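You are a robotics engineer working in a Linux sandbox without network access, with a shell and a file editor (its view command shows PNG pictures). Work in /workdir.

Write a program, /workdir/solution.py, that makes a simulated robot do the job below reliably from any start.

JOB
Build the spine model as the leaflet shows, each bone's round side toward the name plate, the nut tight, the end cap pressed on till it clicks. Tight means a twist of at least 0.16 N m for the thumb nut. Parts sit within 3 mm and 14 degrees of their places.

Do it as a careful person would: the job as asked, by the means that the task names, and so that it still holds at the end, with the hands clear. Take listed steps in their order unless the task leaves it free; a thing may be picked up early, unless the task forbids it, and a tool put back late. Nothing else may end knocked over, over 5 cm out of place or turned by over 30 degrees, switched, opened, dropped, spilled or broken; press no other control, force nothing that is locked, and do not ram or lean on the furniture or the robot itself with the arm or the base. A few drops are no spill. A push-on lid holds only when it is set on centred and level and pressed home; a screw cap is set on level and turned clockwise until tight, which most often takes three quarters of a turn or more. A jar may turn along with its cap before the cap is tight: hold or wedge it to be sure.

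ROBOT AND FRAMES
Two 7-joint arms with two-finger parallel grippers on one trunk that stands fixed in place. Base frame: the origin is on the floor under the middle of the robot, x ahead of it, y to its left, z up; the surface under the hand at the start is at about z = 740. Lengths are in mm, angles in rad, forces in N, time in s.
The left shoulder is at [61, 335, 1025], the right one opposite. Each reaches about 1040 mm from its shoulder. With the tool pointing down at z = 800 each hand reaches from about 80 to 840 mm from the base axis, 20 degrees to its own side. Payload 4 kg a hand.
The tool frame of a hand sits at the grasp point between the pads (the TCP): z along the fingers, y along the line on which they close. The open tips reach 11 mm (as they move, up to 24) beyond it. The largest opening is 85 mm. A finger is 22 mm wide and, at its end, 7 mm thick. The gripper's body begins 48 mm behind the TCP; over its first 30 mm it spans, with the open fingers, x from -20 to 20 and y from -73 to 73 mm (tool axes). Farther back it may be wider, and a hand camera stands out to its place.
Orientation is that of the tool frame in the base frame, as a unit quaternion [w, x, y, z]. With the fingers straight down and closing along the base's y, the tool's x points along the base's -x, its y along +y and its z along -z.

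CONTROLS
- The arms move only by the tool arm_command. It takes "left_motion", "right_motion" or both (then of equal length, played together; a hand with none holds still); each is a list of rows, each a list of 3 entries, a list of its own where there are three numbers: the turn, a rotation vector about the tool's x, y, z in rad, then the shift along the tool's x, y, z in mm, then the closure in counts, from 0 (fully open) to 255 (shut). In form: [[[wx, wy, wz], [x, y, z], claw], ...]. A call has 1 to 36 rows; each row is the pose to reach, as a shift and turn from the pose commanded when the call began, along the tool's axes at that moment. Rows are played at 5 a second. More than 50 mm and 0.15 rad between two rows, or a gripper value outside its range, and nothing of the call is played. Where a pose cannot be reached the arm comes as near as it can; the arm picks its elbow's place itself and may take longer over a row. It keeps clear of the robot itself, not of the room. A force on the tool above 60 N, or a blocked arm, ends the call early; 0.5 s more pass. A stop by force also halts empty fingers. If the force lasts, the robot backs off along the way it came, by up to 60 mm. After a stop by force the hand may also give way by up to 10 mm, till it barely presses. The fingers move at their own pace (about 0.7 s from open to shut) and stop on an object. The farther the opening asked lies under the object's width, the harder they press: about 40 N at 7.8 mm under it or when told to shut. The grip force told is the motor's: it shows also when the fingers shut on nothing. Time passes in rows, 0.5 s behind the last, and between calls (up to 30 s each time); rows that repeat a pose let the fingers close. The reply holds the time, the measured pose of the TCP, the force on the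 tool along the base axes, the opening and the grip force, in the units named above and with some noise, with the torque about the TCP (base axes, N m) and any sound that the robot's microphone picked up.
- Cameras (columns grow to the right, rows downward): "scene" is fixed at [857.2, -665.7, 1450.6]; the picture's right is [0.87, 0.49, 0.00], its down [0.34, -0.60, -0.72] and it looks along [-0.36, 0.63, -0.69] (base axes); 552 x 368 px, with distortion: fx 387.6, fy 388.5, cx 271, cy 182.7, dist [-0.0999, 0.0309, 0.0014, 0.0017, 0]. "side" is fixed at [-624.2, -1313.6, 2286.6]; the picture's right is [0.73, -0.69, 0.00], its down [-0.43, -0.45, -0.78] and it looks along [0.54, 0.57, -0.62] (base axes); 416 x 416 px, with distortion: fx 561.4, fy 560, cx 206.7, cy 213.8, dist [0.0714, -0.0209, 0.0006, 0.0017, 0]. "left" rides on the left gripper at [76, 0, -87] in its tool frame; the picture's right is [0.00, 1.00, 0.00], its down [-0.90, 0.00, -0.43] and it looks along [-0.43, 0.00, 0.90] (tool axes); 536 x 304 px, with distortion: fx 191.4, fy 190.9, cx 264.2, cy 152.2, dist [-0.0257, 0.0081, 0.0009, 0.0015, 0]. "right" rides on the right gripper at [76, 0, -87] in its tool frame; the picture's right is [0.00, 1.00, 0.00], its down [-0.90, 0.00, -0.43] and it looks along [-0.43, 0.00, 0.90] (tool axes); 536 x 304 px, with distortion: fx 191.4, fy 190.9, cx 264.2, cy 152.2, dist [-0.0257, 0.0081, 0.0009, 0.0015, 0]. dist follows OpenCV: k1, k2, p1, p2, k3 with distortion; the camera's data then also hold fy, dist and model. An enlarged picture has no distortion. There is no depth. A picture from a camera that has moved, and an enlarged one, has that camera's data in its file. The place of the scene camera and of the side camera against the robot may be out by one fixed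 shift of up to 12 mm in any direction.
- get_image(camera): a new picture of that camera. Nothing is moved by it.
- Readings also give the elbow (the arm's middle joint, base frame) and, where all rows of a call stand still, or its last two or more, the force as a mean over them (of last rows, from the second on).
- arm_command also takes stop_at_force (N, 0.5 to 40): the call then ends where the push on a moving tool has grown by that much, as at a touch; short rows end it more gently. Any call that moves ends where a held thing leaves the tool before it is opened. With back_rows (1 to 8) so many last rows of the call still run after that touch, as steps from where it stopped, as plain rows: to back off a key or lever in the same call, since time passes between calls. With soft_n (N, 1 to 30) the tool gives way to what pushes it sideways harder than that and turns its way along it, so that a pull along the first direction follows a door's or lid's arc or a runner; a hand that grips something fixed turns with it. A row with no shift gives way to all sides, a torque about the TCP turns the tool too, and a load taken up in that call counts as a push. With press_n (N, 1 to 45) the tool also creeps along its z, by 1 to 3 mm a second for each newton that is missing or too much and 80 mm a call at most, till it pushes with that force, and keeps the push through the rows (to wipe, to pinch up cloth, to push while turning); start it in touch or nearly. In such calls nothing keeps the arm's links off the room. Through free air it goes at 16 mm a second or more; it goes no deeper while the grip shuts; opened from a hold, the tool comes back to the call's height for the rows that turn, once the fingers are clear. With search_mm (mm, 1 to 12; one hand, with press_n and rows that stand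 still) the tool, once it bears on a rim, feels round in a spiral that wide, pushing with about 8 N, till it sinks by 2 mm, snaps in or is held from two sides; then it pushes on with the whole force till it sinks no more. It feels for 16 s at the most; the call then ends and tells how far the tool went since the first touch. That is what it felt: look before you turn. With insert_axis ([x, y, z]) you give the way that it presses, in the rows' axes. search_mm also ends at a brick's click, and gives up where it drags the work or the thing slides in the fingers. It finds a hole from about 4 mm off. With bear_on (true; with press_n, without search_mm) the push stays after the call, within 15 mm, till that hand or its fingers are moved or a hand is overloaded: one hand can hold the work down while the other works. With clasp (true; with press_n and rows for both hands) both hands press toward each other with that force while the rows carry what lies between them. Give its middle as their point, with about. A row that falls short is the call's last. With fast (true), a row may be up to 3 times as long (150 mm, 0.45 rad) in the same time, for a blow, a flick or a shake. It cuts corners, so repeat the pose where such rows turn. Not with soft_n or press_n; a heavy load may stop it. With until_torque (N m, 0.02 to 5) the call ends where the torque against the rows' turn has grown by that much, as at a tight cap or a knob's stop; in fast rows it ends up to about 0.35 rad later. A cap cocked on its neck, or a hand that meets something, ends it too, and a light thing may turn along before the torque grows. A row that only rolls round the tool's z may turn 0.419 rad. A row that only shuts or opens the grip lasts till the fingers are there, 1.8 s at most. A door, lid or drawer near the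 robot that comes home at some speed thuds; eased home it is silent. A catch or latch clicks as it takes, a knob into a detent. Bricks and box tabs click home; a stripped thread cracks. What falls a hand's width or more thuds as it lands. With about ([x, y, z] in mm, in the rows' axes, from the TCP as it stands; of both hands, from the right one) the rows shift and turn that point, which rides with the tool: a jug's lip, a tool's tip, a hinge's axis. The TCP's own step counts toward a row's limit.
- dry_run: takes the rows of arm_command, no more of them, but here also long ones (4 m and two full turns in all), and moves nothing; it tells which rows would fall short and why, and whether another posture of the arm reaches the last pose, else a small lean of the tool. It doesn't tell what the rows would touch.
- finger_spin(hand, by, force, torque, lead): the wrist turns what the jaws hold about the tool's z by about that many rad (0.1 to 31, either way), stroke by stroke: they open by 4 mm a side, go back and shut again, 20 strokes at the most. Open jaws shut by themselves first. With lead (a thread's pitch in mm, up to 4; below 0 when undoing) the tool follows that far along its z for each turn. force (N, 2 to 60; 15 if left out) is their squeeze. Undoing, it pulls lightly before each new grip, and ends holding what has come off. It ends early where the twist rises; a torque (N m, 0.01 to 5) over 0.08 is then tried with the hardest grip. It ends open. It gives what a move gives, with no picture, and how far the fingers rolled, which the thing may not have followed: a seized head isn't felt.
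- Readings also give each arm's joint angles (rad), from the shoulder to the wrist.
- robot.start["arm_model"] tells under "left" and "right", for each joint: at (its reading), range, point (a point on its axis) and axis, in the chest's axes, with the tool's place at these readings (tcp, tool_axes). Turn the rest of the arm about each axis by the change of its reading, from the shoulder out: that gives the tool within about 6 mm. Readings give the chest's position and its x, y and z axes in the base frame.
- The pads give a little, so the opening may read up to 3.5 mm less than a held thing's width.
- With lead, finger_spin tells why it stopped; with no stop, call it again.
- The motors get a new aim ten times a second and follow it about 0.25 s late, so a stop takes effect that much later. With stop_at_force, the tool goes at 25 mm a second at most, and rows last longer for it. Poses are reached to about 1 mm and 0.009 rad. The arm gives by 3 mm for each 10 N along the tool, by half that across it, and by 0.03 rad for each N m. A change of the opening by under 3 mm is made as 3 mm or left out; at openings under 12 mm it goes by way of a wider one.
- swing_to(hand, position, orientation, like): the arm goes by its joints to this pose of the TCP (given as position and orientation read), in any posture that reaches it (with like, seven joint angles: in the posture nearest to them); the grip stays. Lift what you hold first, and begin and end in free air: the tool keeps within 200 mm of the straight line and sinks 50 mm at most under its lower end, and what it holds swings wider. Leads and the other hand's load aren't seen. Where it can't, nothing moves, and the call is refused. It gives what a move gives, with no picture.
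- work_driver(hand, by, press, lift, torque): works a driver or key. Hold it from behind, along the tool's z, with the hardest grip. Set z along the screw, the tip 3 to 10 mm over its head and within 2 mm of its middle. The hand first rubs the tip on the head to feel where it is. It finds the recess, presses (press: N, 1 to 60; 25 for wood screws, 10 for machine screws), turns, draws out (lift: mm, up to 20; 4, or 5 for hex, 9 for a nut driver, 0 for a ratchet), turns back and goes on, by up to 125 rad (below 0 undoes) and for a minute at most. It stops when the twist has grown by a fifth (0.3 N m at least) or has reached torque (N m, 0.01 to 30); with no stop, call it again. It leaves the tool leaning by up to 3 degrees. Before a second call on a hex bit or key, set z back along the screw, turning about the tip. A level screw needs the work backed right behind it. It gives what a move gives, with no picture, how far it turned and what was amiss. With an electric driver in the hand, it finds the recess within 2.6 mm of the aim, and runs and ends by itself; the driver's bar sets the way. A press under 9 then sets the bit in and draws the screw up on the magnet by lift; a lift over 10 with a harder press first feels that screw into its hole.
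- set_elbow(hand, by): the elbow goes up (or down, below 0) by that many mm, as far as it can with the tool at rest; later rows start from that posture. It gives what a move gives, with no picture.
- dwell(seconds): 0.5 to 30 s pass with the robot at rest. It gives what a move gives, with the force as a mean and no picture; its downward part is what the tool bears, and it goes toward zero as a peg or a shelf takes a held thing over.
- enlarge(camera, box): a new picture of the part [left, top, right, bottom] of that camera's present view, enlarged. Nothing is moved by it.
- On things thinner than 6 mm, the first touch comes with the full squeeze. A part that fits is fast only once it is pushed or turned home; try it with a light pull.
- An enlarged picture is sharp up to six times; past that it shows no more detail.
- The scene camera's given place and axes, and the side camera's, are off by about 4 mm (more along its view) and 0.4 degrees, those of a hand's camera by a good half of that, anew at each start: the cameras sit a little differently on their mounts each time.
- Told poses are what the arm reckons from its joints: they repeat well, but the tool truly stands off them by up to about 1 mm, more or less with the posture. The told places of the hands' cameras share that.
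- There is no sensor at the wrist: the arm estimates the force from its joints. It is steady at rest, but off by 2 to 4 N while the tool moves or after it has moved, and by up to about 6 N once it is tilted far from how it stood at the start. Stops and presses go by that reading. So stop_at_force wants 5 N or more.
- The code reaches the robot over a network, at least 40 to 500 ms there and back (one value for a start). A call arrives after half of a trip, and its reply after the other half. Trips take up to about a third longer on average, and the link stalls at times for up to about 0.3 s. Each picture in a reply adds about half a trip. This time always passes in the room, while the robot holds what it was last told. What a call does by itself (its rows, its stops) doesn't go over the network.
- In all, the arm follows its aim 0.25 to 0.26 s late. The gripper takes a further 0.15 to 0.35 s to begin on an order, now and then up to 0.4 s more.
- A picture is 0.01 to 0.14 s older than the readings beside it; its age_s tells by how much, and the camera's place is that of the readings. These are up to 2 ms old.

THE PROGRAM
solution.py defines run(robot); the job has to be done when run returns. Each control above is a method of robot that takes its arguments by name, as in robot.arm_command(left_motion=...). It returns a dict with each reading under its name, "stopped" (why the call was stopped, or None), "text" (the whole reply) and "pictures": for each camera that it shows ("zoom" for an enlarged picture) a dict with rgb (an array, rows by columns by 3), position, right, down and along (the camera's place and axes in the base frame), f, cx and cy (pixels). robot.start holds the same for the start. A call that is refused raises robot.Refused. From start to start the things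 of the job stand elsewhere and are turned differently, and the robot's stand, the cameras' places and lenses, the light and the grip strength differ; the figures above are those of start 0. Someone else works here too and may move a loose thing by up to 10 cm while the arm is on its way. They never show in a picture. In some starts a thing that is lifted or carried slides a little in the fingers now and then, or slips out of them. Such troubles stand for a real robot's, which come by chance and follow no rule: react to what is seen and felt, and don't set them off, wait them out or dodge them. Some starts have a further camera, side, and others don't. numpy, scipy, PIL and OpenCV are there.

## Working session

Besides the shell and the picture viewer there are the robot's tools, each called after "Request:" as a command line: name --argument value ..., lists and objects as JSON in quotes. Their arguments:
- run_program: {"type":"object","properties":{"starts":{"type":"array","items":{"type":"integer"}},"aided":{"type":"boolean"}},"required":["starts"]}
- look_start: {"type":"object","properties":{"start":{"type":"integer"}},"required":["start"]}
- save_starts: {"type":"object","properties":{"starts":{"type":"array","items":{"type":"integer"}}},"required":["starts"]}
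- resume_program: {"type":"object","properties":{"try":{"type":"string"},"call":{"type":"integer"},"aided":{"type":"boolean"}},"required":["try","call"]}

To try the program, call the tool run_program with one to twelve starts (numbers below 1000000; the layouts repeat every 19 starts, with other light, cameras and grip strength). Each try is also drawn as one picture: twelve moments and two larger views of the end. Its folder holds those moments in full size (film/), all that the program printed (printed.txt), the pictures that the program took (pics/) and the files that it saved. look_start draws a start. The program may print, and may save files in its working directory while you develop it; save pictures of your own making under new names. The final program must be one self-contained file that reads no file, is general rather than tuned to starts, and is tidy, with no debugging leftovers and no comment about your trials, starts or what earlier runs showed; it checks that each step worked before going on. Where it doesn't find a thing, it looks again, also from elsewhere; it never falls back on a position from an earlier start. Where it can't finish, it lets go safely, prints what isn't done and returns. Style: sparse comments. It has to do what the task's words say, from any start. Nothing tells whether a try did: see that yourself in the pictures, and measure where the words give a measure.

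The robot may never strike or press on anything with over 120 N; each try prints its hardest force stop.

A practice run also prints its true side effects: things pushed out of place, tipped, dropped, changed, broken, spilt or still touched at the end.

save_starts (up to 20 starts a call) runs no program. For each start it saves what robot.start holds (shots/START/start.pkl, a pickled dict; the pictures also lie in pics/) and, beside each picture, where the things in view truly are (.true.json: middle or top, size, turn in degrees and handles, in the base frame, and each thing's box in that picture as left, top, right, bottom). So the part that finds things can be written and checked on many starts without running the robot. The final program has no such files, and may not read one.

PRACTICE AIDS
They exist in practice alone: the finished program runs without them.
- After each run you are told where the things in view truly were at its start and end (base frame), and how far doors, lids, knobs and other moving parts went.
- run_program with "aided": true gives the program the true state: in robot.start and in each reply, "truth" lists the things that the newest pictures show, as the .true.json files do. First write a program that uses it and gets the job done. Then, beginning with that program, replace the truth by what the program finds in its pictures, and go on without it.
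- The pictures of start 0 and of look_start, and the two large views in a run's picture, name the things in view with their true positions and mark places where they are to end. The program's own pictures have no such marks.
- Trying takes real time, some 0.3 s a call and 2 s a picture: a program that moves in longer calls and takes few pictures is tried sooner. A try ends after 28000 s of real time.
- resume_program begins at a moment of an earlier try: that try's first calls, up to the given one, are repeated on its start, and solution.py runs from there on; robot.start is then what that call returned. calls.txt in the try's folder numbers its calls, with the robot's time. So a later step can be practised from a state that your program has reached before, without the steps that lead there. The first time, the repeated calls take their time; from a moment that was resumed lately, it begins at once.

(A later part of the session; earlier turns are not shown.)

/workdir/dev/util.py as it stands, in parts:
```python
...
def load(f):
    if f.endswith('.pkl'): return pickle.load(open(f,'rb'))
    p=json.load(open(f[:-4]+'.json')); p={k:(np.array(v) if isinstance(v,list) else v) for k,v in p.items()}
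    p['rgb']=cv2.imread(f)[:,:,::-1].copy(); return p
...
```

```bash
cd /workdir && cat src/e_plan.py src/f_scene.py; cat dev/py dev/lib.py dev/data.py dev/show.py dev/t1.py
```

```text
# ---------------------------------------------------------------- planning

class Planner:
    """Finds postures and ways that keep clear of the room, the parts and the other arm."""

    def __init__(self, arms):
        self.arms = arms

    def other(self, arm):
        return self.arms[1 - self.arms.index(arm)]

    @staticmethod
    def free_room(centres, radii, prisms):
        """The least gap of each set of spheres; the arm's links and the hand's body get extra room."""
        radii = radii + np.where(radii > 44, 12.0, np.where(radii > 15, 3.0, 0.0))
        return np.concatenate([gaps(centres[i:i + 200], radii, prisms).min(1) for i in range(0, len(centres), 200)])

    def clearance(self, arm, q, prisms, hand):
        centres, radii = arm.spheres(q, hand)
        others, other_radii = self.other(arm).spheres(self.other(arm).resting, hand_spheres(OPEN))
        big, wide = radii > 15, other_radii > 11
        between_arms = norm(centres[:, big, None] - others[0, wide]) - radii[big, None] - other_radii[wide]
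        tool = centres[:, :len(hand)]
        column = np.clip(tool, [*arm.points[0, :2], 0], arm.points[0] + 140 * UP)
        own = norm(tool - column) - hand[:, 3] - 75
        return np.minimum.reduce([self.free_room(centres, radii, prisms), between_arms.min((1, 2)) - 45, own.min(1)])

    def reach(self, arm, ways, prisms, hands, room=0.5):
        """For ways of equally many poses, with the hand as given for each: their costs and first postures."""
        ways = np.asarray(ways)
        index = np.arange(len(ways))
        for k, hand in reversed(list(enumerate(hands))):
            if len(index):
                centres = hand[:, :3] @ ways[index, k, :3, :3].transpose(0, 2, 1) + ways[index, k, None, :3, 3]
                index = index[self.free_room(centres, hand[:, 3], prisms) > room]
        if not len(index):
            return np.full(len(ways), np.inf), np.zeros((len(ways), 7))
        which, first = arm.postures(ways[index, 0])
        index, q, slack = index[which], first, arm.slack(first)
        for k, hand in enumerate(hands):
            if len(q):
                q, reached = arm.solve(ways[index, k], q, 5)
                clear = reached & (self.clearance(arm, q, prisms, hand[hand[:, 3] > 15]) > room)
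                slack = np.where(clear, np.minimum(slack, arm.slack(q)), -1)
                index, first, q, slack = (v[slack > 0] for v in (index, first, q, slack))
        costs, starts = np.full(len(ways), np.inf), np.zeros((len(ways), 7))
        if len(q):
            travel = np.abs(first - arm.joints)
            elbow = arm.chain(first)[2][:, 3, 2]
            cost = (0.5 * travel.max(1) + 0.1 * travel.sum(1) + 4 * np.maximum(0, 0.25 - slack)
                    + np.maximum(0, 1250 - elbow) / 200)
            for i in np.argsort(-cost):
                costs[index[i]], starts[index[i]] = cost[i], first[i]
        return costs, starts

    def passable(self, arm, a, b, prisms, rooms):
        n = int(np.ceil(norm(b - a) / 0.025)) + 2
        q = np.linspace(a, b, n)
        p = arm.chain(q)[0]
        needed = np.minimum(18, np.minimum(rooms[0] + 0.15 * norm(p - p[0]), rooms[1] + 0.15 * norm(p - p[-1])))
        return all((self.clearance(arm, q[k], prisms, arm.hand) >= needed[k]).all()
                   for k in (slice(n // 8, None, max(1, n // 4)), slice(None)))

    def route(self, arm, goal, prisms):
        start = arm.joints
        ends = np.array([start, goal])
        near_start, near_goal = self.clearance(arm, ends, prisms, arm.hand) - 1.5
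        if self.passable(arm, start, goal, prisms, (near_start, near_goal)):
            return [goal]
        trees = [[[start]], [[goal]]]
        rooms = (near_start, near_goal)
        p, R, _, _ = arm.chain(ends)
        for attempt in range(160):
            side = attempt % 2
            path = trees[side][RANDOM.integers(len(trees[side])) if attempt > 30 else 0]
            if attempt % 4 < 2:
                lift = RANDOM.uniform([-120, -100, 20], [40, 100, 1150 - min(p[side, 2], 1100)])
                via = arm.solve(frame(p[side] + lift, R[side]), path[-1][None], 8)[0][0]
            else:
                via = path[-1] + RANDOM.uniform() * (ends[1 - side] - path[-1])
                via += RANDOM.normal(size=7) * (0.15 + attempt / 300)
            room = rooms[side] if len(path) == 1 else 18
            if arm.slack(via) < 0 or not self.passable(arm, path[-1], via, prisms, (room, 18)):
                continue
            trees[side].append(path + [via])
            for rest in sorted(trees[1 - side], key=lambda r: len(r) + norm(r[-1] - via))[:4]:
                if self.passable(arm, via, rest[-1], prisms, (18, rooms[1 - side] if len(rest) == 1 else 18)):
                    whole = path + [via] + rest[::-1]
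                    return (whole[::-1] if side else whole)[1:]
        raise Trouble(f"no clear way for the {arm.name} arm")

    def travel(self, arm, goal, T, prisms):
        """Swings to the pose T in the posture goal, in legs short enough to be foreseen."""
        legs, last = [], arm.joints
        for via in self.route(arm, goal, prisms):
            legs += list(np.linspace(last, via, int(np.abs(via - last).max() / 1.0) + 2)[1:])
            last = via
        for q in legs[:-1]:
            arm.swing(q)
        arm.swing(goal, T)


# ---------------------------------------------------------------- the workplace

SURE = 0.4


class Thing:
    def __init__(self, shape, pose):
        self.shape, self.pose, self.failures = shape, pose, 0

    @property
    def middle(self):
        return apply(self.pose, self.shape.middle)


def turns(count):
    return [frame(R=yawed(2 * np.pi * k / count)) for k in range(count)]


class Scene:
    """Where the stand, the board and the parts are."""

    def __init__(self):
        self.stand = self.board = None
        self.loose, self.stack = [], []

    @property
    def tip(self):
        return shifted(self.stand, ROD_LENGTH * UP)

    @property
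    def stack_height(self):
        return sum(shape.height for shape in self.stack)

    def seat(self, shape):
        """Where the part comes to rest when it is put on the rod next."""
        height = {NUT: ROD_LENGTH - 5.5, CAP: ROD_LENGTH + 8.3}.get(shape, self.stack_height + shape.height)
        return shifted(self.stand, height * UP)

    def floors(self):
        rims = [prism(self.board @ frame([0, y, 0]), (150, 6), self.board[2, 3] + 11) for y in (-364, 364)]
        return [prism(frame(), (3000, 3000), TABLE_Z), prism(self.board, (150, 370), self.board[2, 3]), *rims,
                prism(self.stand @ frame([8, 0, 0]), (65, 75), self.stand[2, 3])]

    def level(self, points, radius=0.0):
        """The highest ground within the radius of each point; within is all round if it is below zero."""
        points = np.atleast_2d(points) * [1, 1, 0] - 1000 * UP
        return np.max([np.where(gaps(points, radius, [floor]) < 0, floor[-1], 0) for floor in self.floors()], 0)

    def prisms(self, without=None):
        """All obstacles: the post, the walls to the left and behind, the leaning leaflet, and the work."""
        found = [prism(frame(), (0, 0), 2500, 50)]
        if self.board is None:
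            return found + [prism(frame([750, 0, 0]), (500, 900), 1050), prism(frame([1500, 0, 0]), (500, 900), 2500),
                            prism(frame([0, 1075, 0]), (2000, 500), 2500)]
        found += [prism(self.board @ frame([500 + x, 0, 0]), (500, 900), TABLE_Z + z)
                  for x, z in ((178, 35), (190, 80), (212, 140), (240, 300), (380, 1800))]
        found += [prism(self.board @ frame([0, 1210, 0]), (2000, 500), 2500), prism(self.stand, (4, 4), self.tip[2, 3])]
        heights = np.cumsum([shape.height for shape in self.stack])
        things = [Thing(shape, shifted(self.stand, z * UP)) for shape, z in zip(self.stack, heights)] + self.loose
        return found + self.floors() + [p for t in things if t is not without for p in t.shape.prisms(t.pose)]

    def find_stand(self, shots):
        z, found = TABLE_Z + BOARD_HEIGHT + BASE_HEIGHT, []
        for shot in shots:
            seeds = [frame(shot.eye + ray * (shot.eye[2] - z)) @ turn @ frame([-25, 0, 0])
                     for ray in shot.blobs(90, 3) for turn in turns(24)]
            if seeds:
                rough = fit([shot], STAND, seeds, [18, 18, 0, 0, 0, 0.12], 5000)
                found.append(fit([shot], STAND, rough.pose, [4, 4, 0, 0, 0, 0.04]) if rough.score > 0.1 else rough)
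        best = max(found, key=lambda f: f.score, default=None)
        if best is None or best.score < SURE:
            raise Trouble("the stand is not to be seen")
        self.stand = best.pose
        if self.board is None:
            board = self.stand @ frame([58, 0, -BASE_HEIGHT])
            for spread in ([40, 40, 0, 0, 0, 0.01], [3, 3, 0, 0, 0, 0.005]):
                board = fit(shots, BOARD, board, spread).pose
            self.board = board

    def sightings(self, shot, shapes):
        holes, lumps = shot.blobs(8, 25), shot.blobs(18, 20)
        for shape in shapes:
            small = shape.radius < 20
            rays = np.vstack([holes, lumps]) if small else holes
            ground = self.level(shot.eye + rays * (shot.eye[2] - TABLE_Z - shape.height - 5))
            rests = np.array([turn @ shape.resting(rot([0, lean, 0])) for lean in shape.leans
                              for turn in turns(24 if not small else 12 if 0 < lean < 3 else 1)])
            marks = rests[:, :3] @ [*(shape.middle * small), 1]
            seeds = np.tile(rests, (len(rays), 1, 1, 1))
            seeds[..., :2, 3] += (shot.eye + rays[:, None] * (shot.eye[2] - ground[:, None] - marks[:, 2])[..., None]
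                                  - marks)[..., :2]
            seeds[..., 2, 3] += ground[:, None]
            if not len(seeds):
                continue
            scores = match([shot], shape, seeds.reshape(-1, 4, 4)).reshape(len(rays), -1)
            for i in np.argsort(-scores.max(1))[:8 if shape is DISC else 4 if small else 2]:
                if scores[i].max() > 0.12:
                    found = fit([shot], shape, seeds[i, np.argsort(-scores[i])[:4]], [2, 2, 1, 0.1, 0.1, 0.1], 400)
                    yield found.score, Thing(shape, found.pose)

    def find_parts(self, shots):
        """Replaces what is known of the loose parts by what the pictures show."""
        wanted = ORDER[len(self.stack):]
        seen = [s for shot in shots for s in self.sightings(shot, dict.fromkeys(wanted)) if s[0] > 0.3]
        self.loose = []
        for _, thing in sorted(seen, key=lambda s: -s[0] - (0.3 if s[1].shape.radius > 30 else 0)):
            taken = [prism(self.stand, (0, 0), 2000, 20), prism(self.board @ frame([690, 0, 0]), (500, 900), 2000),
                     *(p for other in self.loose for p in other.shape.prisms(shifted(other.pose, 100 * UP)))]
            if thing.shape in wanted and gaps(thing.middle, 3, taken) > 0:
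                wanted.remove(thing.shape)
                self.loose.append(thing)
        return wanted

    def free_spots(self, thing):
        """Level places with room for the part, roomy and near ones first."""
        spots = np.array([[x, y, 0.0] for x in np.arange(330, 720, 30) for y in np.arange(-480, 481, 30)])
        spots = np.vstack([spots + self.board[1, 3] * np.array([0, 1, 0]), thing.middle])
        spots[:, 2] = self.level(spots, thing.shape.radius + 8)
        flat = spots[:, 2] == self.level(spots, -thing.shape.radius - 8)
        others = [p for p in self.prisms(thing) if p[-1] > self.board[2, 3] + 12 or p[5] > 0]
        room = gaps(spots - 100 * UP, thing.shape.radius, others)
        cost = norm((spots - thing.middle)[:, :2]) + 0.7 * np.abs(spots[:, 0] - 520) - 3 * np.minimum(room, 70)
        chosen = []
        for i in np.argsort(cost):
            if flat[i] and room[i] > 12 and all(norm(spots[i] - spot) > 70 for spot in chosen):
                chosen.append(spots[i])
        return chosen


#!/bin/bash
PYTHONPATH=$PYTHONPATH:/workdir/dev:/workdir exec python3 "$@"
import glob,numpy as np
for f in sorted(glob.glob('/workdir/src/*.py')): exec(compile(open(f).read(),f,'exec'))
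def draw(shot,rgb,shape,pose,k=1,col=(0,0,255),im=None,L=.4):
    if im is None: im=cv2.resize(rgb[:,:,::-1],None,fx=k,fy=k,interpolation=cv2.INTER_CUBIC)
    r,a,w=(v[0] for v in shot.edges(shape,pose[None])); t=unit(np.cross(a,r))
    def px(r): c=r@shot.axes.T; return np.clip(((shot.centre+shot.f*c[:,:2]/c[:,2:]+.5)*k-.5)*16,-1e6,1e6).astype(int)
    for u,v,ww in zip(px(r-L*t),px(r+L*t),w):
        if ww>.1: cv2.line(im,tuple(map(int,u)),tuple(map(int,v)),col,1,cv2.LINE_AA,4)
    return im
def shape_of(n):
    for s in ORDER+[STAND]:
        if s.name in n: return s
def truth_pose(t):
    s=shape_of(t['name']); R=yawed(np.radians(t['yaw']+90)); off=9 if s is SACRUM else 24 if s in VERTEBRAE else 8 if s is STAND else 0
    z=t['centre'][2]+s.height/2-(2.5 if s in VERTEBRAE else 0) if t['tilt'] else t['foot_top_z'][0]+s.height
    return frame(np.array([*t['centre'][:2],z])-off*R[:,0],R)
import pickle,glob,cv2,numpy as np
def sets():
    for f in sorted(glob.glob('/workdir/runs/00[89]_*/data.pk')+glob.glob('/workdir/data/*.pk')):
        T,out=pickle.load(open(f,'rb'))
        for tag,p,tool in out: p['rgb']=cv2.imdecode(p['jpg'],1)
        yield f.split('/')[-2][4:],T,out
def grid(ims,n,f):
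    ims=list(ims)
    while len(ims)%n: ims.append(ims[0]*0)
    cv2.imwrite(f,np.vstack([np.hstack(ims[i:i+n]) for i in range(0,len(ims),n)]))
import sys,pickle,cv2,glob,numpy as np
from data import grid
d=sorted(glob.glob('/workdir/runs/'+sys.argv[1]+'*'))[-1]
T,out=pickle.load(open(d+'/data.pk','rb'))
a,b=(int(sys.argv[2]),int(sys.argv[3])) if len(sys.argv)>3 else (0,99)
ims=[]
for tag,p,tool in out[a:b]:
    im=cv2.imdecode(p['jpg'],1)[:,:,::-1].copy(); im=cv2.resize(im,(536,306)); 
    if len(sys.argv)<5: im=im[:,100:436].copy()
    cv2.putText(im,str(tag),(2,14),0,.5,(0,0,255)); ims.append(im)
grid(ims,4 if len(sys.argv)<5 else 3,'/tmp/a.png'); print(len(out))
from lib import *
from data import *
import time
for name,T,out in sets():
    E={}
    for tag,p,tool in out:
        if tag[0]=='fingers':
            P=fit([Shot(p,tool,np.zeros(3),110)],PADS,tool,[2.5,2.5,2.5,.003,.003,.003]).pose; E[tag[1]]=-apply(inv(tool),P[:3,3])
    shots=[Shot(p,tool,E[tag[1]],430) for tag,p,tool in out if tag[0]=='survey']
    sc=Scene(); t0=time.time(); sc.find_stand(shots); t1=time.time(); miss=sc.find_parts(shots); t2=time.time()
    S=truth_pose(T[-1]); print(name,'stand',(sc.stand-S)[:3,3].round(1),np.degrees(yaw_of(sc.stand)).round(1),'board',(sc.board-S)[:3,3].round(1),np.degrees(yaw_of(sc.board)).round(1),'missing',[m.name for m in miss],round(t1-t0,1),round(t2-t1,1))
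    for th in sc.loose:
        t=min((t for t in T if th.shape.name in t['name']),key=lambda t:norm(th.middle-t['centre']))
        d=th.middle-t['centre']; dy=np.degrees(wrap((yaw_of(th.pose)-np.radians(t['yaw']+90))*th.shape.turns)/th.shape.turns) if th.shape.turns<3 else 0
        if norm(d[:2])>5 or abs(dy)>8 or abs(np.degrees(lean_of(th.pose))-t['tilt'])>15: print('   ',th.shape.name,d.round(1),round(dy),'lean',np.degrees(lean_of(th.pose)).round(),t['tilt'])
```

```bash
cd /workdir && cat dev/expbase.py dev/exp1.py dev/exp2.py dev/exp3.py dev/exp4.py dev/exp_data.py; ls shots/0 shots/0/pics; nproc; python3 -c "
import pickle;d=pickle.load(open('shots/0/start.pkl','rb'));print(d.keys());print(d['arm_model']['left'])"; cat start0/pics/000_scene.true.json 2>/dev/null | head -c 1500
```

```text
import pickle,time
class X:
    def __init__(s,robot,T=None,model=None):
        s.robot=robot; s.link=Link(robot); s.arms=[Arm(s.link,'left'),Arm(s.link,'right')]; s.plan=Planner(s.arms); s.L,s.R=s.arms
        s.T=robot.start['truth']; s.st=st=np.array([t for t in s.T if 'stand' in t['name']][0]['centre']); s.out=[]
        s.rod=st*[1,1,0]-[10,0,0]
        s.room=[prism(frame(),(3000,3000),738),*[prism(frame(st+[500+d,0,0]),(500,900),z) for d,z in ((228,775),(240,820),(262,880),(290,1040))],prism(frame(st+[660,0,0]),(255,900),2000),prism(frame(st+[0,1000,0]),(2000,290),2000),prism(frame(),(0,0),2500,50),prism(frame(st+[50,0,0]),(150,370),747)]
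        s.rodp=[prism(frame(s.rod),(4,4),1036),prism(frame(st),(65,75),761)]
        s.gone=set()
    def pr(s,skip=None):
        return s.room+s.rodp+[prism(frame(t['centre']),(0,0),t['foot_top_z'][1],t['size'][0]/2) for i,t in enumerate(s.T) if 'stand' not in t['name'] and i!=skip and i not in s.gone]
    def keep(s,tag,sh):
        p=dict(sh.picture); p['jpg']=cv2.imencode('.png',p.pop('rgb'))[1]; s.out.append((tag,p,sh.tool))
    def save(s): pickle.dump((s.T,s.out),open('data.pk','wb'))
    def to(s,a,way,pr=None,travel_pr=None):
        cost,q=s.plan.reach(a,[way],pr or s.room,a.width,-3)
        if not np.isfinite(cost[0]): raise Trouble('no reach')
        s.plan.travel(a,q[0],way[0],travel_pr or s.pr())
    def say(s,a,tag):
        n=s.link.now
        print(tag,'t',n['t'],'p',np.round(a.pose[:3,3],1),'F',n.get(a.name+'_mean force',n[a.name+'_contact_force']),'M',n[a.name+'_wrist_torque'],'w',a.width,n[a.name+'_gripper_force'],n.get('stopped'),[l for l in n['text'].split('\n') if 'sound' in l.lower() or 'heard' in l.lower()])
    def part(s,i):
        t=s.T[i]; n=t['name']; R=yawed(np.radians(t['yaw']+90))
        off,h=(9,58) if 'sac' in n else (24,26) if 'vert' in n else (0,t['size'][2])
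        return frame(np.array([*t['centre'][:2],t['foot_top_z'][0]+h])-off*R[:,0],R)
    def pick(s,a,i,G,w,P=None,sq=8):
        P=s.part(i) if P is None else P; T=P@G
        s.to(a,[shifted(T,80*UP),T]); a.set_width(min(85,w+16))
        a.move(T,15,rest=2,stop_at_force=8); s.say(a,'down')
        a.set_width(w-sq); s.say(a,'grip'); s.keep('grip',a.look(P[:3,3],90))
        a.go(shifted(T,80*UP)); s.say(a,'up'); s.keep('up',a.look(P[:3,3]+80*UP,90)); s.gone.add(i)
def tipgrip(az,th,w,at):
    tip=tip_reach(w); R=slant(az,th)
    return frame(np.array(at)-(tip-8)*R[:,2],R)
def run(robot):
    x=X(robot); a=x.R
    try:
      x.to(x.L,[frame([330,330,1100],slant(np.pi,0))])
      for i,seat,az in ((11,770,np.pi/2),(9,779,np.pi/2),(3,788,0)):
        t=x.T[i]; yaw=np.radians(t['yaw']+90); P=frame([*t['centre'][:2],t['foot_top_z'][1]],yawed(yaw))
        if i==3: P=frame(P[:3,3],yawed(yaw+np.pi*0))
        th=np.radians(52); w=33.6 if az else 46.4
        tip=tip_reach(w); low=(tip-4)*np.cos(th)+7*np.sin(th)+4
        fwd=(tip-4)*np.sin(th)-7*np.cos(th)
        G=frame(R=yawed(az))@frame([-fwd-2,0,-9+1.5+low],slant(0,th))
        print('G',G[:3,3])
        T=P@G
        x.to(a,[shifted(T,70*UP),T])
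        a.set_width(w+16); x.keep('pre',a.look(P[:3,3],90))
        a.move(T,15,rest=2,stop_at_force=8); x.say(a,'down')
        a.set_width(w-5); x.say(a,'grip')
        x.keep('grip',a.look(P[:3,3],70))
        a.go(shifted(T,70*UP)); x.say(a,'up')
        x.keep('up',a.look(P[:3,3]+70*UP,70))
        rod=x.rod+([1.6,-1.5,0] if i==11 else [0,0,0])
        F=frame(rod+[0,0,1036+9+8])@G
        back=-45*unit(F[:3,2]*[1,1,0])
        x.to(a,[shifted(F,back+10*UP),F,shifted(F,-130*UP),shifted(F,-270*UP)])
        x.keep('rod',a.look(x.rod+1036*UP,120))
        a.go(F); x.keep('over',a.look(x.rod+1050*UP,70)); a.move(F,rest=4); x.say(a,'over')
        for z in (1040,1030,1012,1000,980,900,830,seat+1):
            if z>(a.pose@inv(G))[2,3]: continue
            s=a.move(frame(rod+[0,0,z])@G,10,rest=3,stop_at_force=8); x.say(a,f'z{z}')
            if s and z==1040:
                x.keep('stop',a.look(x.rod+z*UP,70))
                a.link.call('arm_command',right_motion=[[[0,0,0],[0,0,0],a.claw]]*3,press_n=6,search_mm=4,insert_axis=(-a.aim[2,:3]).tolist()); a.aim=a.pose; x.say(a,'search'); print(a.link.now['text'].split('chest axes')[1])
                x.keep('found',a.look(x.rod+z*UP,70)); rod=(a.pose@inv(G))[:3,3]*[1,1,0]; s=None
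            if z in(1030,1000,900,seat+1) or s: x.keep(f'z{z}',a.look(x.rod+z*UP,70))
            if s: break
        if s and z>1020: return
        a.set_width(w+16); x.say(a,'open')
        a.go(shifted(a.aim,back+20*UP)); x.keep('after',a.look(x.rod+seat*UP,120)); x.gone.add(i)
    finally: x.save()
def run(robot):
    x=X(robot); a=x.R; rod=x.rod+[1.4,-1,0]
    try:
        x.to(x.L,[frame([330,330,1100],slant(np.pi,0))])
        G=tipgrip(np.pi/2,np.radians(40),27.5,[4.3,-36,-17])
        x.pick(a,0,G,27.5)
        F=frame(rod+[0,0,1036+58+8])@G
        x.to(a,[shifted(F,[0,-45,10]),F,shifted(F,-130*UP),shifted(F,-270*UP)])
        x.keep('rod',a.look(x.rod+1036*UP,120))
        a.go(F); a.move(F,rest=4); x.say(a,'over')
        for z in (1088,1070,1050,1030,980,900,840,815):
            s=a.move(frame(rod+[0,0,z])@G,10,rest=3,stop_at_force=7); x.say(a,f'z{z}')
            if z in(1030,900) or s: x.keep(f'z{z}',a.look(x.rod+z*UP,110))
            if s and z==1088:
                a.link.call('arm_command',right_motion=[[[0,0,0],[0,0,0],a.claw]]*3,press_n=6,search_mm=4,insert_axis=(-a.aim[2,:3]).tolist()); a.aim=a.pose; x.say(a,'search'); print(a.link.now['text'].split('chest axes')[1])
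                x.keep('found',a.look(x.rod+z*UP,110)); rod=(a.pose@inv(G))[:3,3]*[1,1,0]; s=None
            if s: break
        a.set_width(44); x.say(a,'open'); a.go(shifted(a.aim,[0,-45,30])); x.keep('after',a.look(x.rod+820*UP,120))
        rod=x.rod+[1.2,-0.5,0]
        # yellow
        G=tipgrip(0,np.radians(52),48,[0,0,-12])
        x.pick(a,4,G,48)
        F=frame(rod+[0,0,1036+26+8])@G
        x.to(a,[shifted(F,[-45,0,10]),F,shifted(F,-130*UP),shifted(F,-220*UP)])
        a.go(F); a.move(F,rest=4); x.say(a,'over'); x.keep('over',a.look(x.rod+1070*UP,110))
        for z in (1056,1040,1020,980,900,860,840):
            s=a.move(frame(rod+[0,0,z])@G,10,rest=3,stop_at_force=7); x.say(a,f'z{z}')
            if z in(1040,900) or s: x.keep(f'z{z}',a.look(x.rod+z*UP,110))
            if s and z==1056:
                a.link.call('arm_command',right_motion=[[[0,0,0],[0,0,0],a.claw]]*3,press_n=6,search_mm=4,insert_axis=(-a.aim[2,:3]).tolist()); a.aim=a.pose; x.say(a,'search'); print(a.link.now['text'].split('chest axes')[1])
                x.keep('found',a.look(x.rod+z*UP,110)); rod=(a.pose@inv(G))[:3,3]*[1,1,0]; s=None
            if s: break
        a.set_width(64); x.say(a,'open'); a.go(shifted(a.aim,[-60,0,30])); x.keep('after',a.look(x.rod+850*UP,120))
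    finally: x.save()
def tail(a): print(a.link.now['text'].split('chest axes')[1].split('\n')[1:], [k for k in a.link.now if 'left' not in k and 'right' not in k][1:])
def run(robot):
    x=X(robot); a=x.R; rod=x.rod+[1.2,-0.5,0]
    try:
        x.to(x.L,[frame([330,330,1100],slant(np.pi,0))])
        for i,w,h,gz in ((12,22,9,8),(13,30,13,11),(14,14,16,13)):
            P=x.part(i); P=frame(P[:3,3])
            G=frame([0,0,tip_reach(w)-gz],slant(np.pi,0))
            if i==14: G=tipgrip(np.pi+.3,-.3,w,[0,0,-3])
            x.pick(a,i,G,w,P)
            F=frame(rod+[0,0,1036+h+20])@G
            x.to(a,[F,shifted(F,-60*UP)]); a.move(F,rest=4); x.say(a,'over'); x.keep('over',a.look(x.rod+1050*UP,70))
            a.go(shifted(F,-16*UP))
            if i==12:
                s=a.move(shifted(F,-60*UP),10,rest=3,stop_at_force=6); x.say(a,'lower'); x.keep('low',a.look(x.rod+1030*UP,70))
                if a.pose[2,3]>F[2,3]-30:
                    a.link.call('arm_command',right_motion=[[[0,0,0],[0,0,0],a.claw]]*3,press_n=6,search_mm=4); a.aim=a.pose; x.say(a,'search'); tail(a)
                    s=a.move(shifted(a.aim,-40*UP),10,rest=3,stop_at_force=6); x.say(a,'lower')
            if i==13:
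                s=a.move(shifted(F,-50*UP),5,rest=3,stop_at_force=5); x.say(a,'lower'); x.keep('low',a.look(x.rod+1036*UP,70))
                for k in range(6):
                    a.link.call('finger_spin',hand='right',by=6.3,lead=1.0,torque=0.25); a.aim=a.pose; x.say(a,'spin'); tail(a); x.keep('spin',a.look(a.pose[:3,3]-20*UP,70))
                    if 'tight' in a.link.now['text'] or 'twist' in a.link.now['text']: break
            if i==14:
                s=a.move(shifted(F,-46*UP),5,rest=3,stop_at_force=5); x.say(a,'lower'); x.keep('low',a.look(x.rod+1036*UP,70))
                a.link.call('arm_command',right_motion=[[[0,0,0],[0,0,0],a.claw]]*10,press_n=25,insert_axis=(-a.aim[2,:3]).tolist()); a.aim=a.pose; x.say(a,'press'); tail(a)
                x.keep('pressed',a.look(x.rod+1036*UP,70))
            a.set_width(w+20); a.go(shifted(a.aim,50*UP)); x.keep('after',a.look(x.rod+1025*UP,70))
    finally: x.save()
def run(robot):
    def cmd(rows,**k):
        r=robot.arm_command(right_motion=rows,**k); print(r['right_position'],r['right_orientation'],r.get('right_mean force'),r['right_grip_width'],r['text'].split('chest axes')[1].split('\n')[1:],[k for k in r if 'left' not in k and 'right' not in k]); return r
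    try: print(open('/workdir/shots/15/start.pkl','rb'))
    except Exception as e: print(e)
    r=robot.start; R=Rotation.from_quat(np.roll(r['right_orientation'],-1)).as_matrix()
    cmd([[[0,0,0],[0,0,0],150]]*3)
    turn=rotvec(R.T@slant(np.pi+.3,0))
    d=R.T@(np.array([552,-82.5,1044+25+12])-r['right_position'])
    cmd([[[0,0,0],(R.T@[0,0,25]).tolist(),150]]+[[(turn*i/3).tolist(),d.tolist(),150] for i in (1,2,3)])
    cmd([[[0,0,0],[0,0,0],255]]*3)
    cmd([[[0,0,0],[0,0,5*i],255] for i in (1,2,3,4)],stop_at_force=6)
    for f in (15,25,35,45):
        cmd([[[0,0,0],[0,0,0],255]]*10,press_n=f)
    robot.enlarge(camera='right',box=[200,150,330,250])
    cmd([[[0,0,0],[0,0,-40],255]]*3)
    cmd([[[0,0,0],[0,0,0],0]]*3)
    robot.enlarge(camera='right',box=[200,130,330,210])
import pickle,time
def run(robot):
    link=Link(robot); arms=[Arm(link,'left'),Arm(link,'right')]; plan=Planner(arms)
    T=robot.start['truth']; st=np.array([t for t in T if 'stand' in t['name']][0]['centre'])
    S=frame(st-[10,0,0])
    pr=[prism(frame(),(3000,3000),752),prism(S,(4,4),1036),prism(frame(st+[500,0,0]),(255,900),900),prism(frame(st+[660,0,0]),(255,900),2000),prism(frame(st+[0,1000,0]),(2000,290),2000),prism(frame(),(0,0),2500,50)]
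    pr+=[prism(frame(t['centre']),(0,0),t['foot_top_z'][1],t['size'][0]/2) for t in T if 'stand' not in t['name']]
    out=[]
    def keep(tag,s):
        p=dict(s.picture); p['jpg']=cv2.imencode('.png',p.pop('rgb'))[1]; out.append((tag,p,s.tool))
    for a in arms:
        keep(('fingers',a.name),a.enlarge(264,215,2.2))
        a.go(frame([*a.pose[:2,3],1105],slant(0,0)))
    for a,y in zip(arms,(200,-270)):
        for x in (620,490,360):
            a.go(frame([x,y,1105],slant(0,0)))
            keep(('survey',a.name),a.enlarge(264,0,1.6))
        a.go(frame([380,a.side*400,1105],slant(0,0)))
    rng=np.random.default_rng(int(st[1]+abs(T[0]['centre'][0])+1000)); nd=0
    for a in arms:
      for i,t in enumerate(T):
        c=np.array(t['centre']); n=t['name']
        if (c[1]>st[1])!=(a.side>0) and 'stand' not in n: continue
        if 'disc' in n:
            nd+=1
            if nd>1 and not t['tilt']: continue
        elif 'vert' in n and not t['tilt'] and rng.uniform()<.5: continue
        if 'stand' in n: c=np.array([st[0]-10,st[1],1036.])
        ways=[];pref=[]
        for az in np.radians(np.arange(0,360,30)):
            for tilt in (0.1,0.35,0.6,0.85):
                for off in (0.1,0.3,0.5):
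                    R=slant(az,tilt); d=R@[-np.sin(off),0,np.cos(off)]
                    lean=np.arccos(-d[2]) 
                    if 'stand' in n: d=R@[-np.sin(.6),0,np.cos(.6)]; lean=abs(tilt-.85)*3+abs(wrap(az))
                    A=frame(c-(160 if 'stand' in n else 200)*d-R@CAMERA_AT,R)
                    for sg in (-1,1):
                        ways.append([shifted(A,sg*35*R[:,1]),shifted(A,-sg*35*R[:,1])]); pref.append(4*lean)
        t0=time.process_time()
        cost,q=plan.reach(a,ways,pr,85,15); k=np.argmin(cost+pref); t1=time.process_time()
        if not np.isfinite(cost[k]): print('no look',n); continue
        try:
            plan.travel(a,q[k],ways[k][0],pr)

            span=60 if t['size'][0]<40 or 'stand' in n else 90 if 'disc' in n else 140
            keep((i,a.name),a.look(c,span)); a.go(ways[k][1]); keep((i,a.name),a.look(c,span))
            if 'stand' in n: keep(('plate',a.name),a.look(st*[1,1,0]+[0,0,761],200))
        except Trouble as e: print('trouble',n,e)
      P=frame([380,a.side*400,1050],slant(0,0)); cost,q=plan.reach(a,[[P]],pr,85); plan.travel(a,q[0],P,pr)
    pickle.dump((T,out),open('data.pk','wb'))
shots/0:
pics
start.pkl

shots/0/pics:
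000_left.json
000_left.png
000_left.true.json
000_right.json
000_right.png
000_right.true.json
000_scene.json
000_scene.png
000_scene.true.json
000_side.json
000_side.png
000_side.true.json
2
dict_keys(['stopped', 'text', 't', 'left_position', 'left_orientation', 'left_contact_force', 'left_wrist_torque', 'left_grip_width', 'left_gripper_force', 'left_joint angles', 'left_elbow', 'right_position', 'right_orientation', 'right_contact_force', 'right_wrist_torque', 'right_grip_width', 'right_gripper_force', 'right_joint angles', 'right_elbow', 'chest position', 'chest axes', 'pictures', 'arm_model'])
{'at': [0.24173, 0.37018, -0.41696, 1.40586, 0.14923, 1.39749, 2.48203], 'range': [[-3.05433, 3.05433], [-2.19911, 2.19911], [-3.05433, 3.05433], [0.03491, 2.53073], [-3.05433, 3.05433], [-2.04204, 2.04204], [-3.05433, 3.05433]], 'point': [[60.0, 330.0, -128.4], [61.3, 335.2, 0.0], [136.7, 323.2, 196.1], [206.9, 299.9, 393.2], [365.4, 169.0, 358.0], [447.7, 105.0, 339.7], [447.5, 104.9, 172.2]], 'axis': [[0.0, 0.0, -1.0], [0.2394, 0.9709, 0.0], [0.3512, -0.0866, 0.9323], [0.5854, 0.7974, -0.1465], [0.7784, -0.6034, -0.1732], [0.6126, 0.7904, -0.0001], [-0.0006, 0.0004, -1.0]], 'slides': [False, False, False, False, False, False, False], 'tcp': [447.5, 105.0, 30.2], 'tool_axes': [[-1.0, -0.0002, 0.0006], [-0.0002, 1.0, 0.0004], [-0.0006, 0.0004, -1.0]]}
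```

View /workdir/start0/pics/000_scene.png

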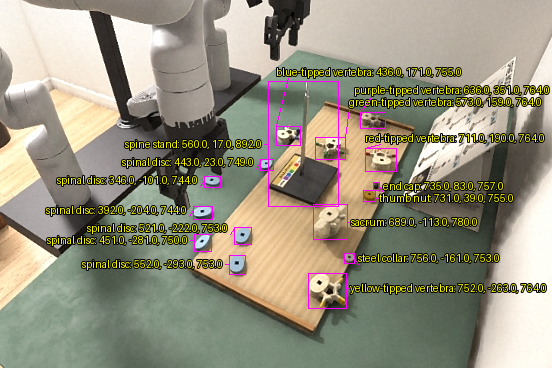

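```bash
cd /workdir && ls runs/017_start15 runs/017_start15/pics | head -30; grep -n -A1 "^spin" runs/017_start15/printed.txt | cut -c1-600 | tail -8; tail -12 runs/018_start15/printed.txt | cut -c1-420; tail -8 runs/017_start15/calls.txt | cut -c1-200; df -h /workdir | tail -1; du -sh runs
```

```text
runs/017_start15:
calls.txt
data.pk
film
film.png
pics
printed.txt
solution.py

runs/017_start15/pics:
000_left.json
000_left.png
000_right.json
000_right.png
000_scene.json
000_scene.png
000_side.json
000_side.png
017_zoom.json
017_zoom.png
019_zoom.json
019_zoom.png
024_zoom.json
024_zoom.png
028_zoom.json
028_zoom.png
032_zoom.json
032_zoom.png
040_zoom.json
040_zoom.png
15:spin t 167.2 p [ 552.4  -82.3 1042.2] F [0.06, -1.5, -1.04] M [0.34, 0.1, 0.03] w 44.8 0.1 None []
16-['fingers rolled: 6.301', 'strokes: 4'] ['text', 't', 'chest position', 'chest axes', 'fingers rolled', 'strokes', 'truth', 'pictures']
17:spin t 200.6 p [ 552.2  -82.4 1041.3] F [0.86, -0.23, -1.09] M [0.15, 0.1, 0.23] w 44.5 0.0 None []
18-['fingers rolled: 6.301', 'strokes: 4'] ['text', 't', 'chest position', 'chest axes', 'fingers rolled', 'strokes', 'truth', 'pictures']
19:spin t 234.3 p [ 552.7  -82.  1040.3] F [1.25, -0.05, -0.02] M [-0.14, 0.32, 0.14] w 44.0 0.1 None []
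20-['fingers rolled: 6.301', 'strokes: 4'] ['text', 't', 'chest position', 'chest axes', 'fingers rolled', 'strokes', 'truth', 'pictures']
21:spin t 275.5 p [ 552.4  -82.3 1040.4] F [-0.1, -0.26, -1.32] M [0.2, -0.07, 0.13] w 42.0 0.1 the twist at the wrist rose to the torque asked for []
22-['fingers rolled: 5.952', 'strokes: 5', 'stopped: the twist at the wrist rose to the torque asked for'] ['text', 't', 'chest position', 'chest axes', 'fingers rolled', 'strokes', 'truth', 'pictures']
<_io.BufferedReader name='/workdir/shots/15/start.pkl'>
[546.3, -85.2, 1057.5] [0.148, -0.148, 0.978, 0.022] [-0.2, -0.51, 0.68] 35.3 [] ['stopped', 'text', 't', 'chest position', 'chest axes', 'truth', 'pictures']
[552.0, -83.0, 1081.0] [0.0, -0.151, 0.988, 0.003] None 35.3 [] ['stopped', 'text', 't', 'chest position', 'chest axes', 'truth', 'pictures']
[552.1, -83.2, 1080.9] [0.0, -0.15, 0.989, 0.003] [-0.15, -0.44, 0.09] 0.0 [] ['stopped', 'text', 't', 'chest position', 'chest axes', 'truth', 'pictures']
[552.0, -83.3, 1068.6] [0.0, -0.15, 0.989, 0.003] None 0.0 ["stopped in row 4 (right hand): the force on the tool changed by as much as was asked; the commanded pose now lies on the row's line, as far along as the tool got"] ['stopped', 'text', 't', 'chest position', 'chest axes', 'truth', 'pictures']
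[551.9, -83.0, 1068.1] [0.006, -0.15, 0.989, 0.003] [0.54, -0.32, 13.27] 0.0 [] ['stopped', 'text', 't', 'chest position', 'chest axes', 'truth', 'pictures']
[551.6, -83.2, 1068.1] [0.007, -0.15, 0.989, 0.003] [0.24, -0.61, 23.76] 0.0 [] ['stopped', 'text', 't', 'chest position', 'chest axes', 'truth', 'pictures']
[551.8, -83.5, 1066.9] [0.01, -0.149, 0.989, 0.002] [-2.0, -3.45, 33.4] 0.0 ['heard: snap'] ['stopped', 'text', 't', 'chest position', 'chest axes', 'heard', 'truth', 'pictures']
[551.6, -83.5, 1066.8] [0.014, -0.149, 0.989, 0.003] [-2.55, -4.49, 44.1] 0.0 [] ['stopped', 'text', 't', 'chest position', 'chest axes', 'truth', 'pictures']
[551.3, -82.8, 1077.5] [-0.001, -0.15, 0.989, 0.001] [0.42, -0.83, -0.77] 0.0 [] ['stopped', 'text', 't', 'chest position', 'chest axes', 'truth', 'pictures']
[551.4, -82.8, 1077.3] [-0.001, -0.15, 0.989, 0.001] [0.46, -1.0, -1.18] 85.1 [] ['stopped', 'text', 't', 'chest position', 'chest axes', 'truth', 'pictures']
66 299.9 s enlarge
67 300.9 s arm_command
68 302.4 s arm_command
69 302.6 s enlarge
70 305.3 s arm_command
71 305.4 s enlarge
72 307.7 s arm_command
73 308.8 s arm_command
/dev/vda        252G  1.8G   80G   3% /
385M	runs
```

```bash
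cd /workdir && head -c 700 shots/0/pics/000_scene.true.json; echo; dev/py - <<'E'
import json,glob,pickle,numpy as np
for s in sorted(map(int,[d.split('/')[-1] for d in glob.glob('shots/*')])):
    T={}
    for f in glob.glob(f'shots/{s}/pics/*.true.json'):
        j=json.load(open(f)); j=j['things'] if isinstance(j,dict) else j
        for t in j: T[(t['name'],tuple(t['centre']))]=t
    T=list(T.values()); st=[t for t in T if 'stand' in t['name']][0]
    d=pickle.load(open(f'shots/{s}/start.pkl','rb'))
    print(s,len(T),st['centre'][:2],st['yaw'],st['foot_top_z'],np.round(d['chest position']),[(t['name'][:9],t['tilt']) for t in T if t['tilt']],[round(t['size'][0]) for c in ('red','yel','gre','blu','pur') for t in T if t['name'].startswith(c)])
E
```

```text
{"time_s": 0.0, "things": [{"name": "sacrum", "centre": [689.0, -113.0, 780.0], "size": [102.0, 52.0, 63.0], "yaw": -104.0, "tilt": 0, "foot_top_z": [749.0, 812.0], "box": [313, 204, 347, 239]}, {"name": "spinal disc", "centre": [346.0, -101.0, 744.0], "size": [47.0, 34.0, 9.0], "yaw": -173.0, "tilt": 0, "foot_top_z": [740.0, 749.0], "box": [204, 176, 220, 187]}, {"name": "red-tipped vertebra", "centre": [711.0, 190.0, 764.0], "size": [88.0, 82.0, 30.0], "yaw": 22.0, "tilt": 0, "foot_top_z": [749.0, 779.0], "box": [365, 148, 396, 171]}, {"name": "spinal disc", "centre": [392.0, -204.0, 744.0], "size": [47.0, 34.0, 9.0], "yaw": 44.0, "tilt": 0, "foot_top_z": [740.0, 749.0], "box": [193, 206, 
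0 16 [560.0, 17.0] -90.0 [749.0, 1036.0] [  -0.    0. 1025.] [('spinal di', 22), ('spinal di', 15)] [88, 84, 90, 81, 72]
1 16 [560.0, -83.0] -90.0 [749.0, 1036.0] [   0.    0. 1025.] [('spinal di', 26)] [88, 84, 90, 81, 72]
2 16 [560.0, -83.0] -90.0 [749.0, 1036.0] [   0.    0. 1025.] [('green-tip', 20)] [88, 84, 90, 81, 72]
3 16 [610.0, -33.0] -90.0 [749.0, 1036.0] [  -0.   -0. 1025.] [] [88, 84, 90, 81, 72]
4 16 [610.0, -133.0] -90.0 [749.0, 1036.0] [   0.    0. 1025.] [('spinal di', 22)] [88, 84, 90, 81, 72]
5 16 [560.0, 17.0] -90.0 [749.0, 1036.0] [  -0.    0. 1025.] [] [88, 84, 90, 81, 72]
6 16 [560.0, 17.0] -90.0 [749.0, 1036.0] [  -0.   -0. 1025.] [] [88, 84, 90, 81, 72]
7 16 [560.0, 67.0] -90.0 [749.0, 1036.0] [   0.    0. 1025.] [] [88, 84, 90, 81, 72]
8 16 [560.0, 17.0] -90.0 [749.0, 1036.0] [  -0.    0. 1025.] [('thumb nut', 42)] [88, 84, 90, 81, 72]
9 16 [560.0, -33.0] -90.0 [749.0, 1036.0] [  -0.   -0. 1025.] [('end cap', 88)] [88, 84, 90, 81, 72]
10 16 [610.0, -133.0] -90.0 [749.0, 1036.0] [   0.   -0. 1025.] [('spinal di', 14)] [88, 84, 90, 81, 72]
11 16 [560.0, 17.0] -90.0 [749.0, 1036.0] [  -0.    0. 1025.] [('spinal di', 17)] [88, 84, 90, 81, 72]
12 16 [560.0, 67.0] -90.0 [749.0, 1036.0] [   0.   -0. 1025.] [] [88, 84, 90, 81, 72]
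13 16 [560.0, -133.0] -90.0 [749.0, 1036.0] [  -0.   -0. 1025.] [('spinal di', 24), ('blue-tipp', 10)] [88, 84, 90, 81, 72]
14 16 [560.0, -133.0] -90.0 [749.0, 1036.0] [   0.   -0. 1025.] [('spinal di', 14), ('green-tip', 13)] [88, 84, 90, 81, 72]
15 16 [560.0, -83.0] -90.0 [749.0, 1036.0] [   0.   -0. 1025.] [('blue-tipp', 10)] [88, 84, 90, 81, 72]
16 16 [560.0, 67.0] -90.0 [749.0, 1036.0] [   0.   -0. 1025.] [('spinal di', 14)] [88, 84, 90, 81, 72]
17 16 [560.0, 17.0] -90.0 [749.0, 1036.0] [  -0.    0. 1025.] [('spinal di', 14)] [88, 84, 90, 81, 72]
18 16 [610.0, -83.0] -90.0 [749.0, 1036.0] [  -0.    0. 1025.] [('green-tip', 18), ('blue-tipp', 6)] [88, 84, 90, 81, 72]
```

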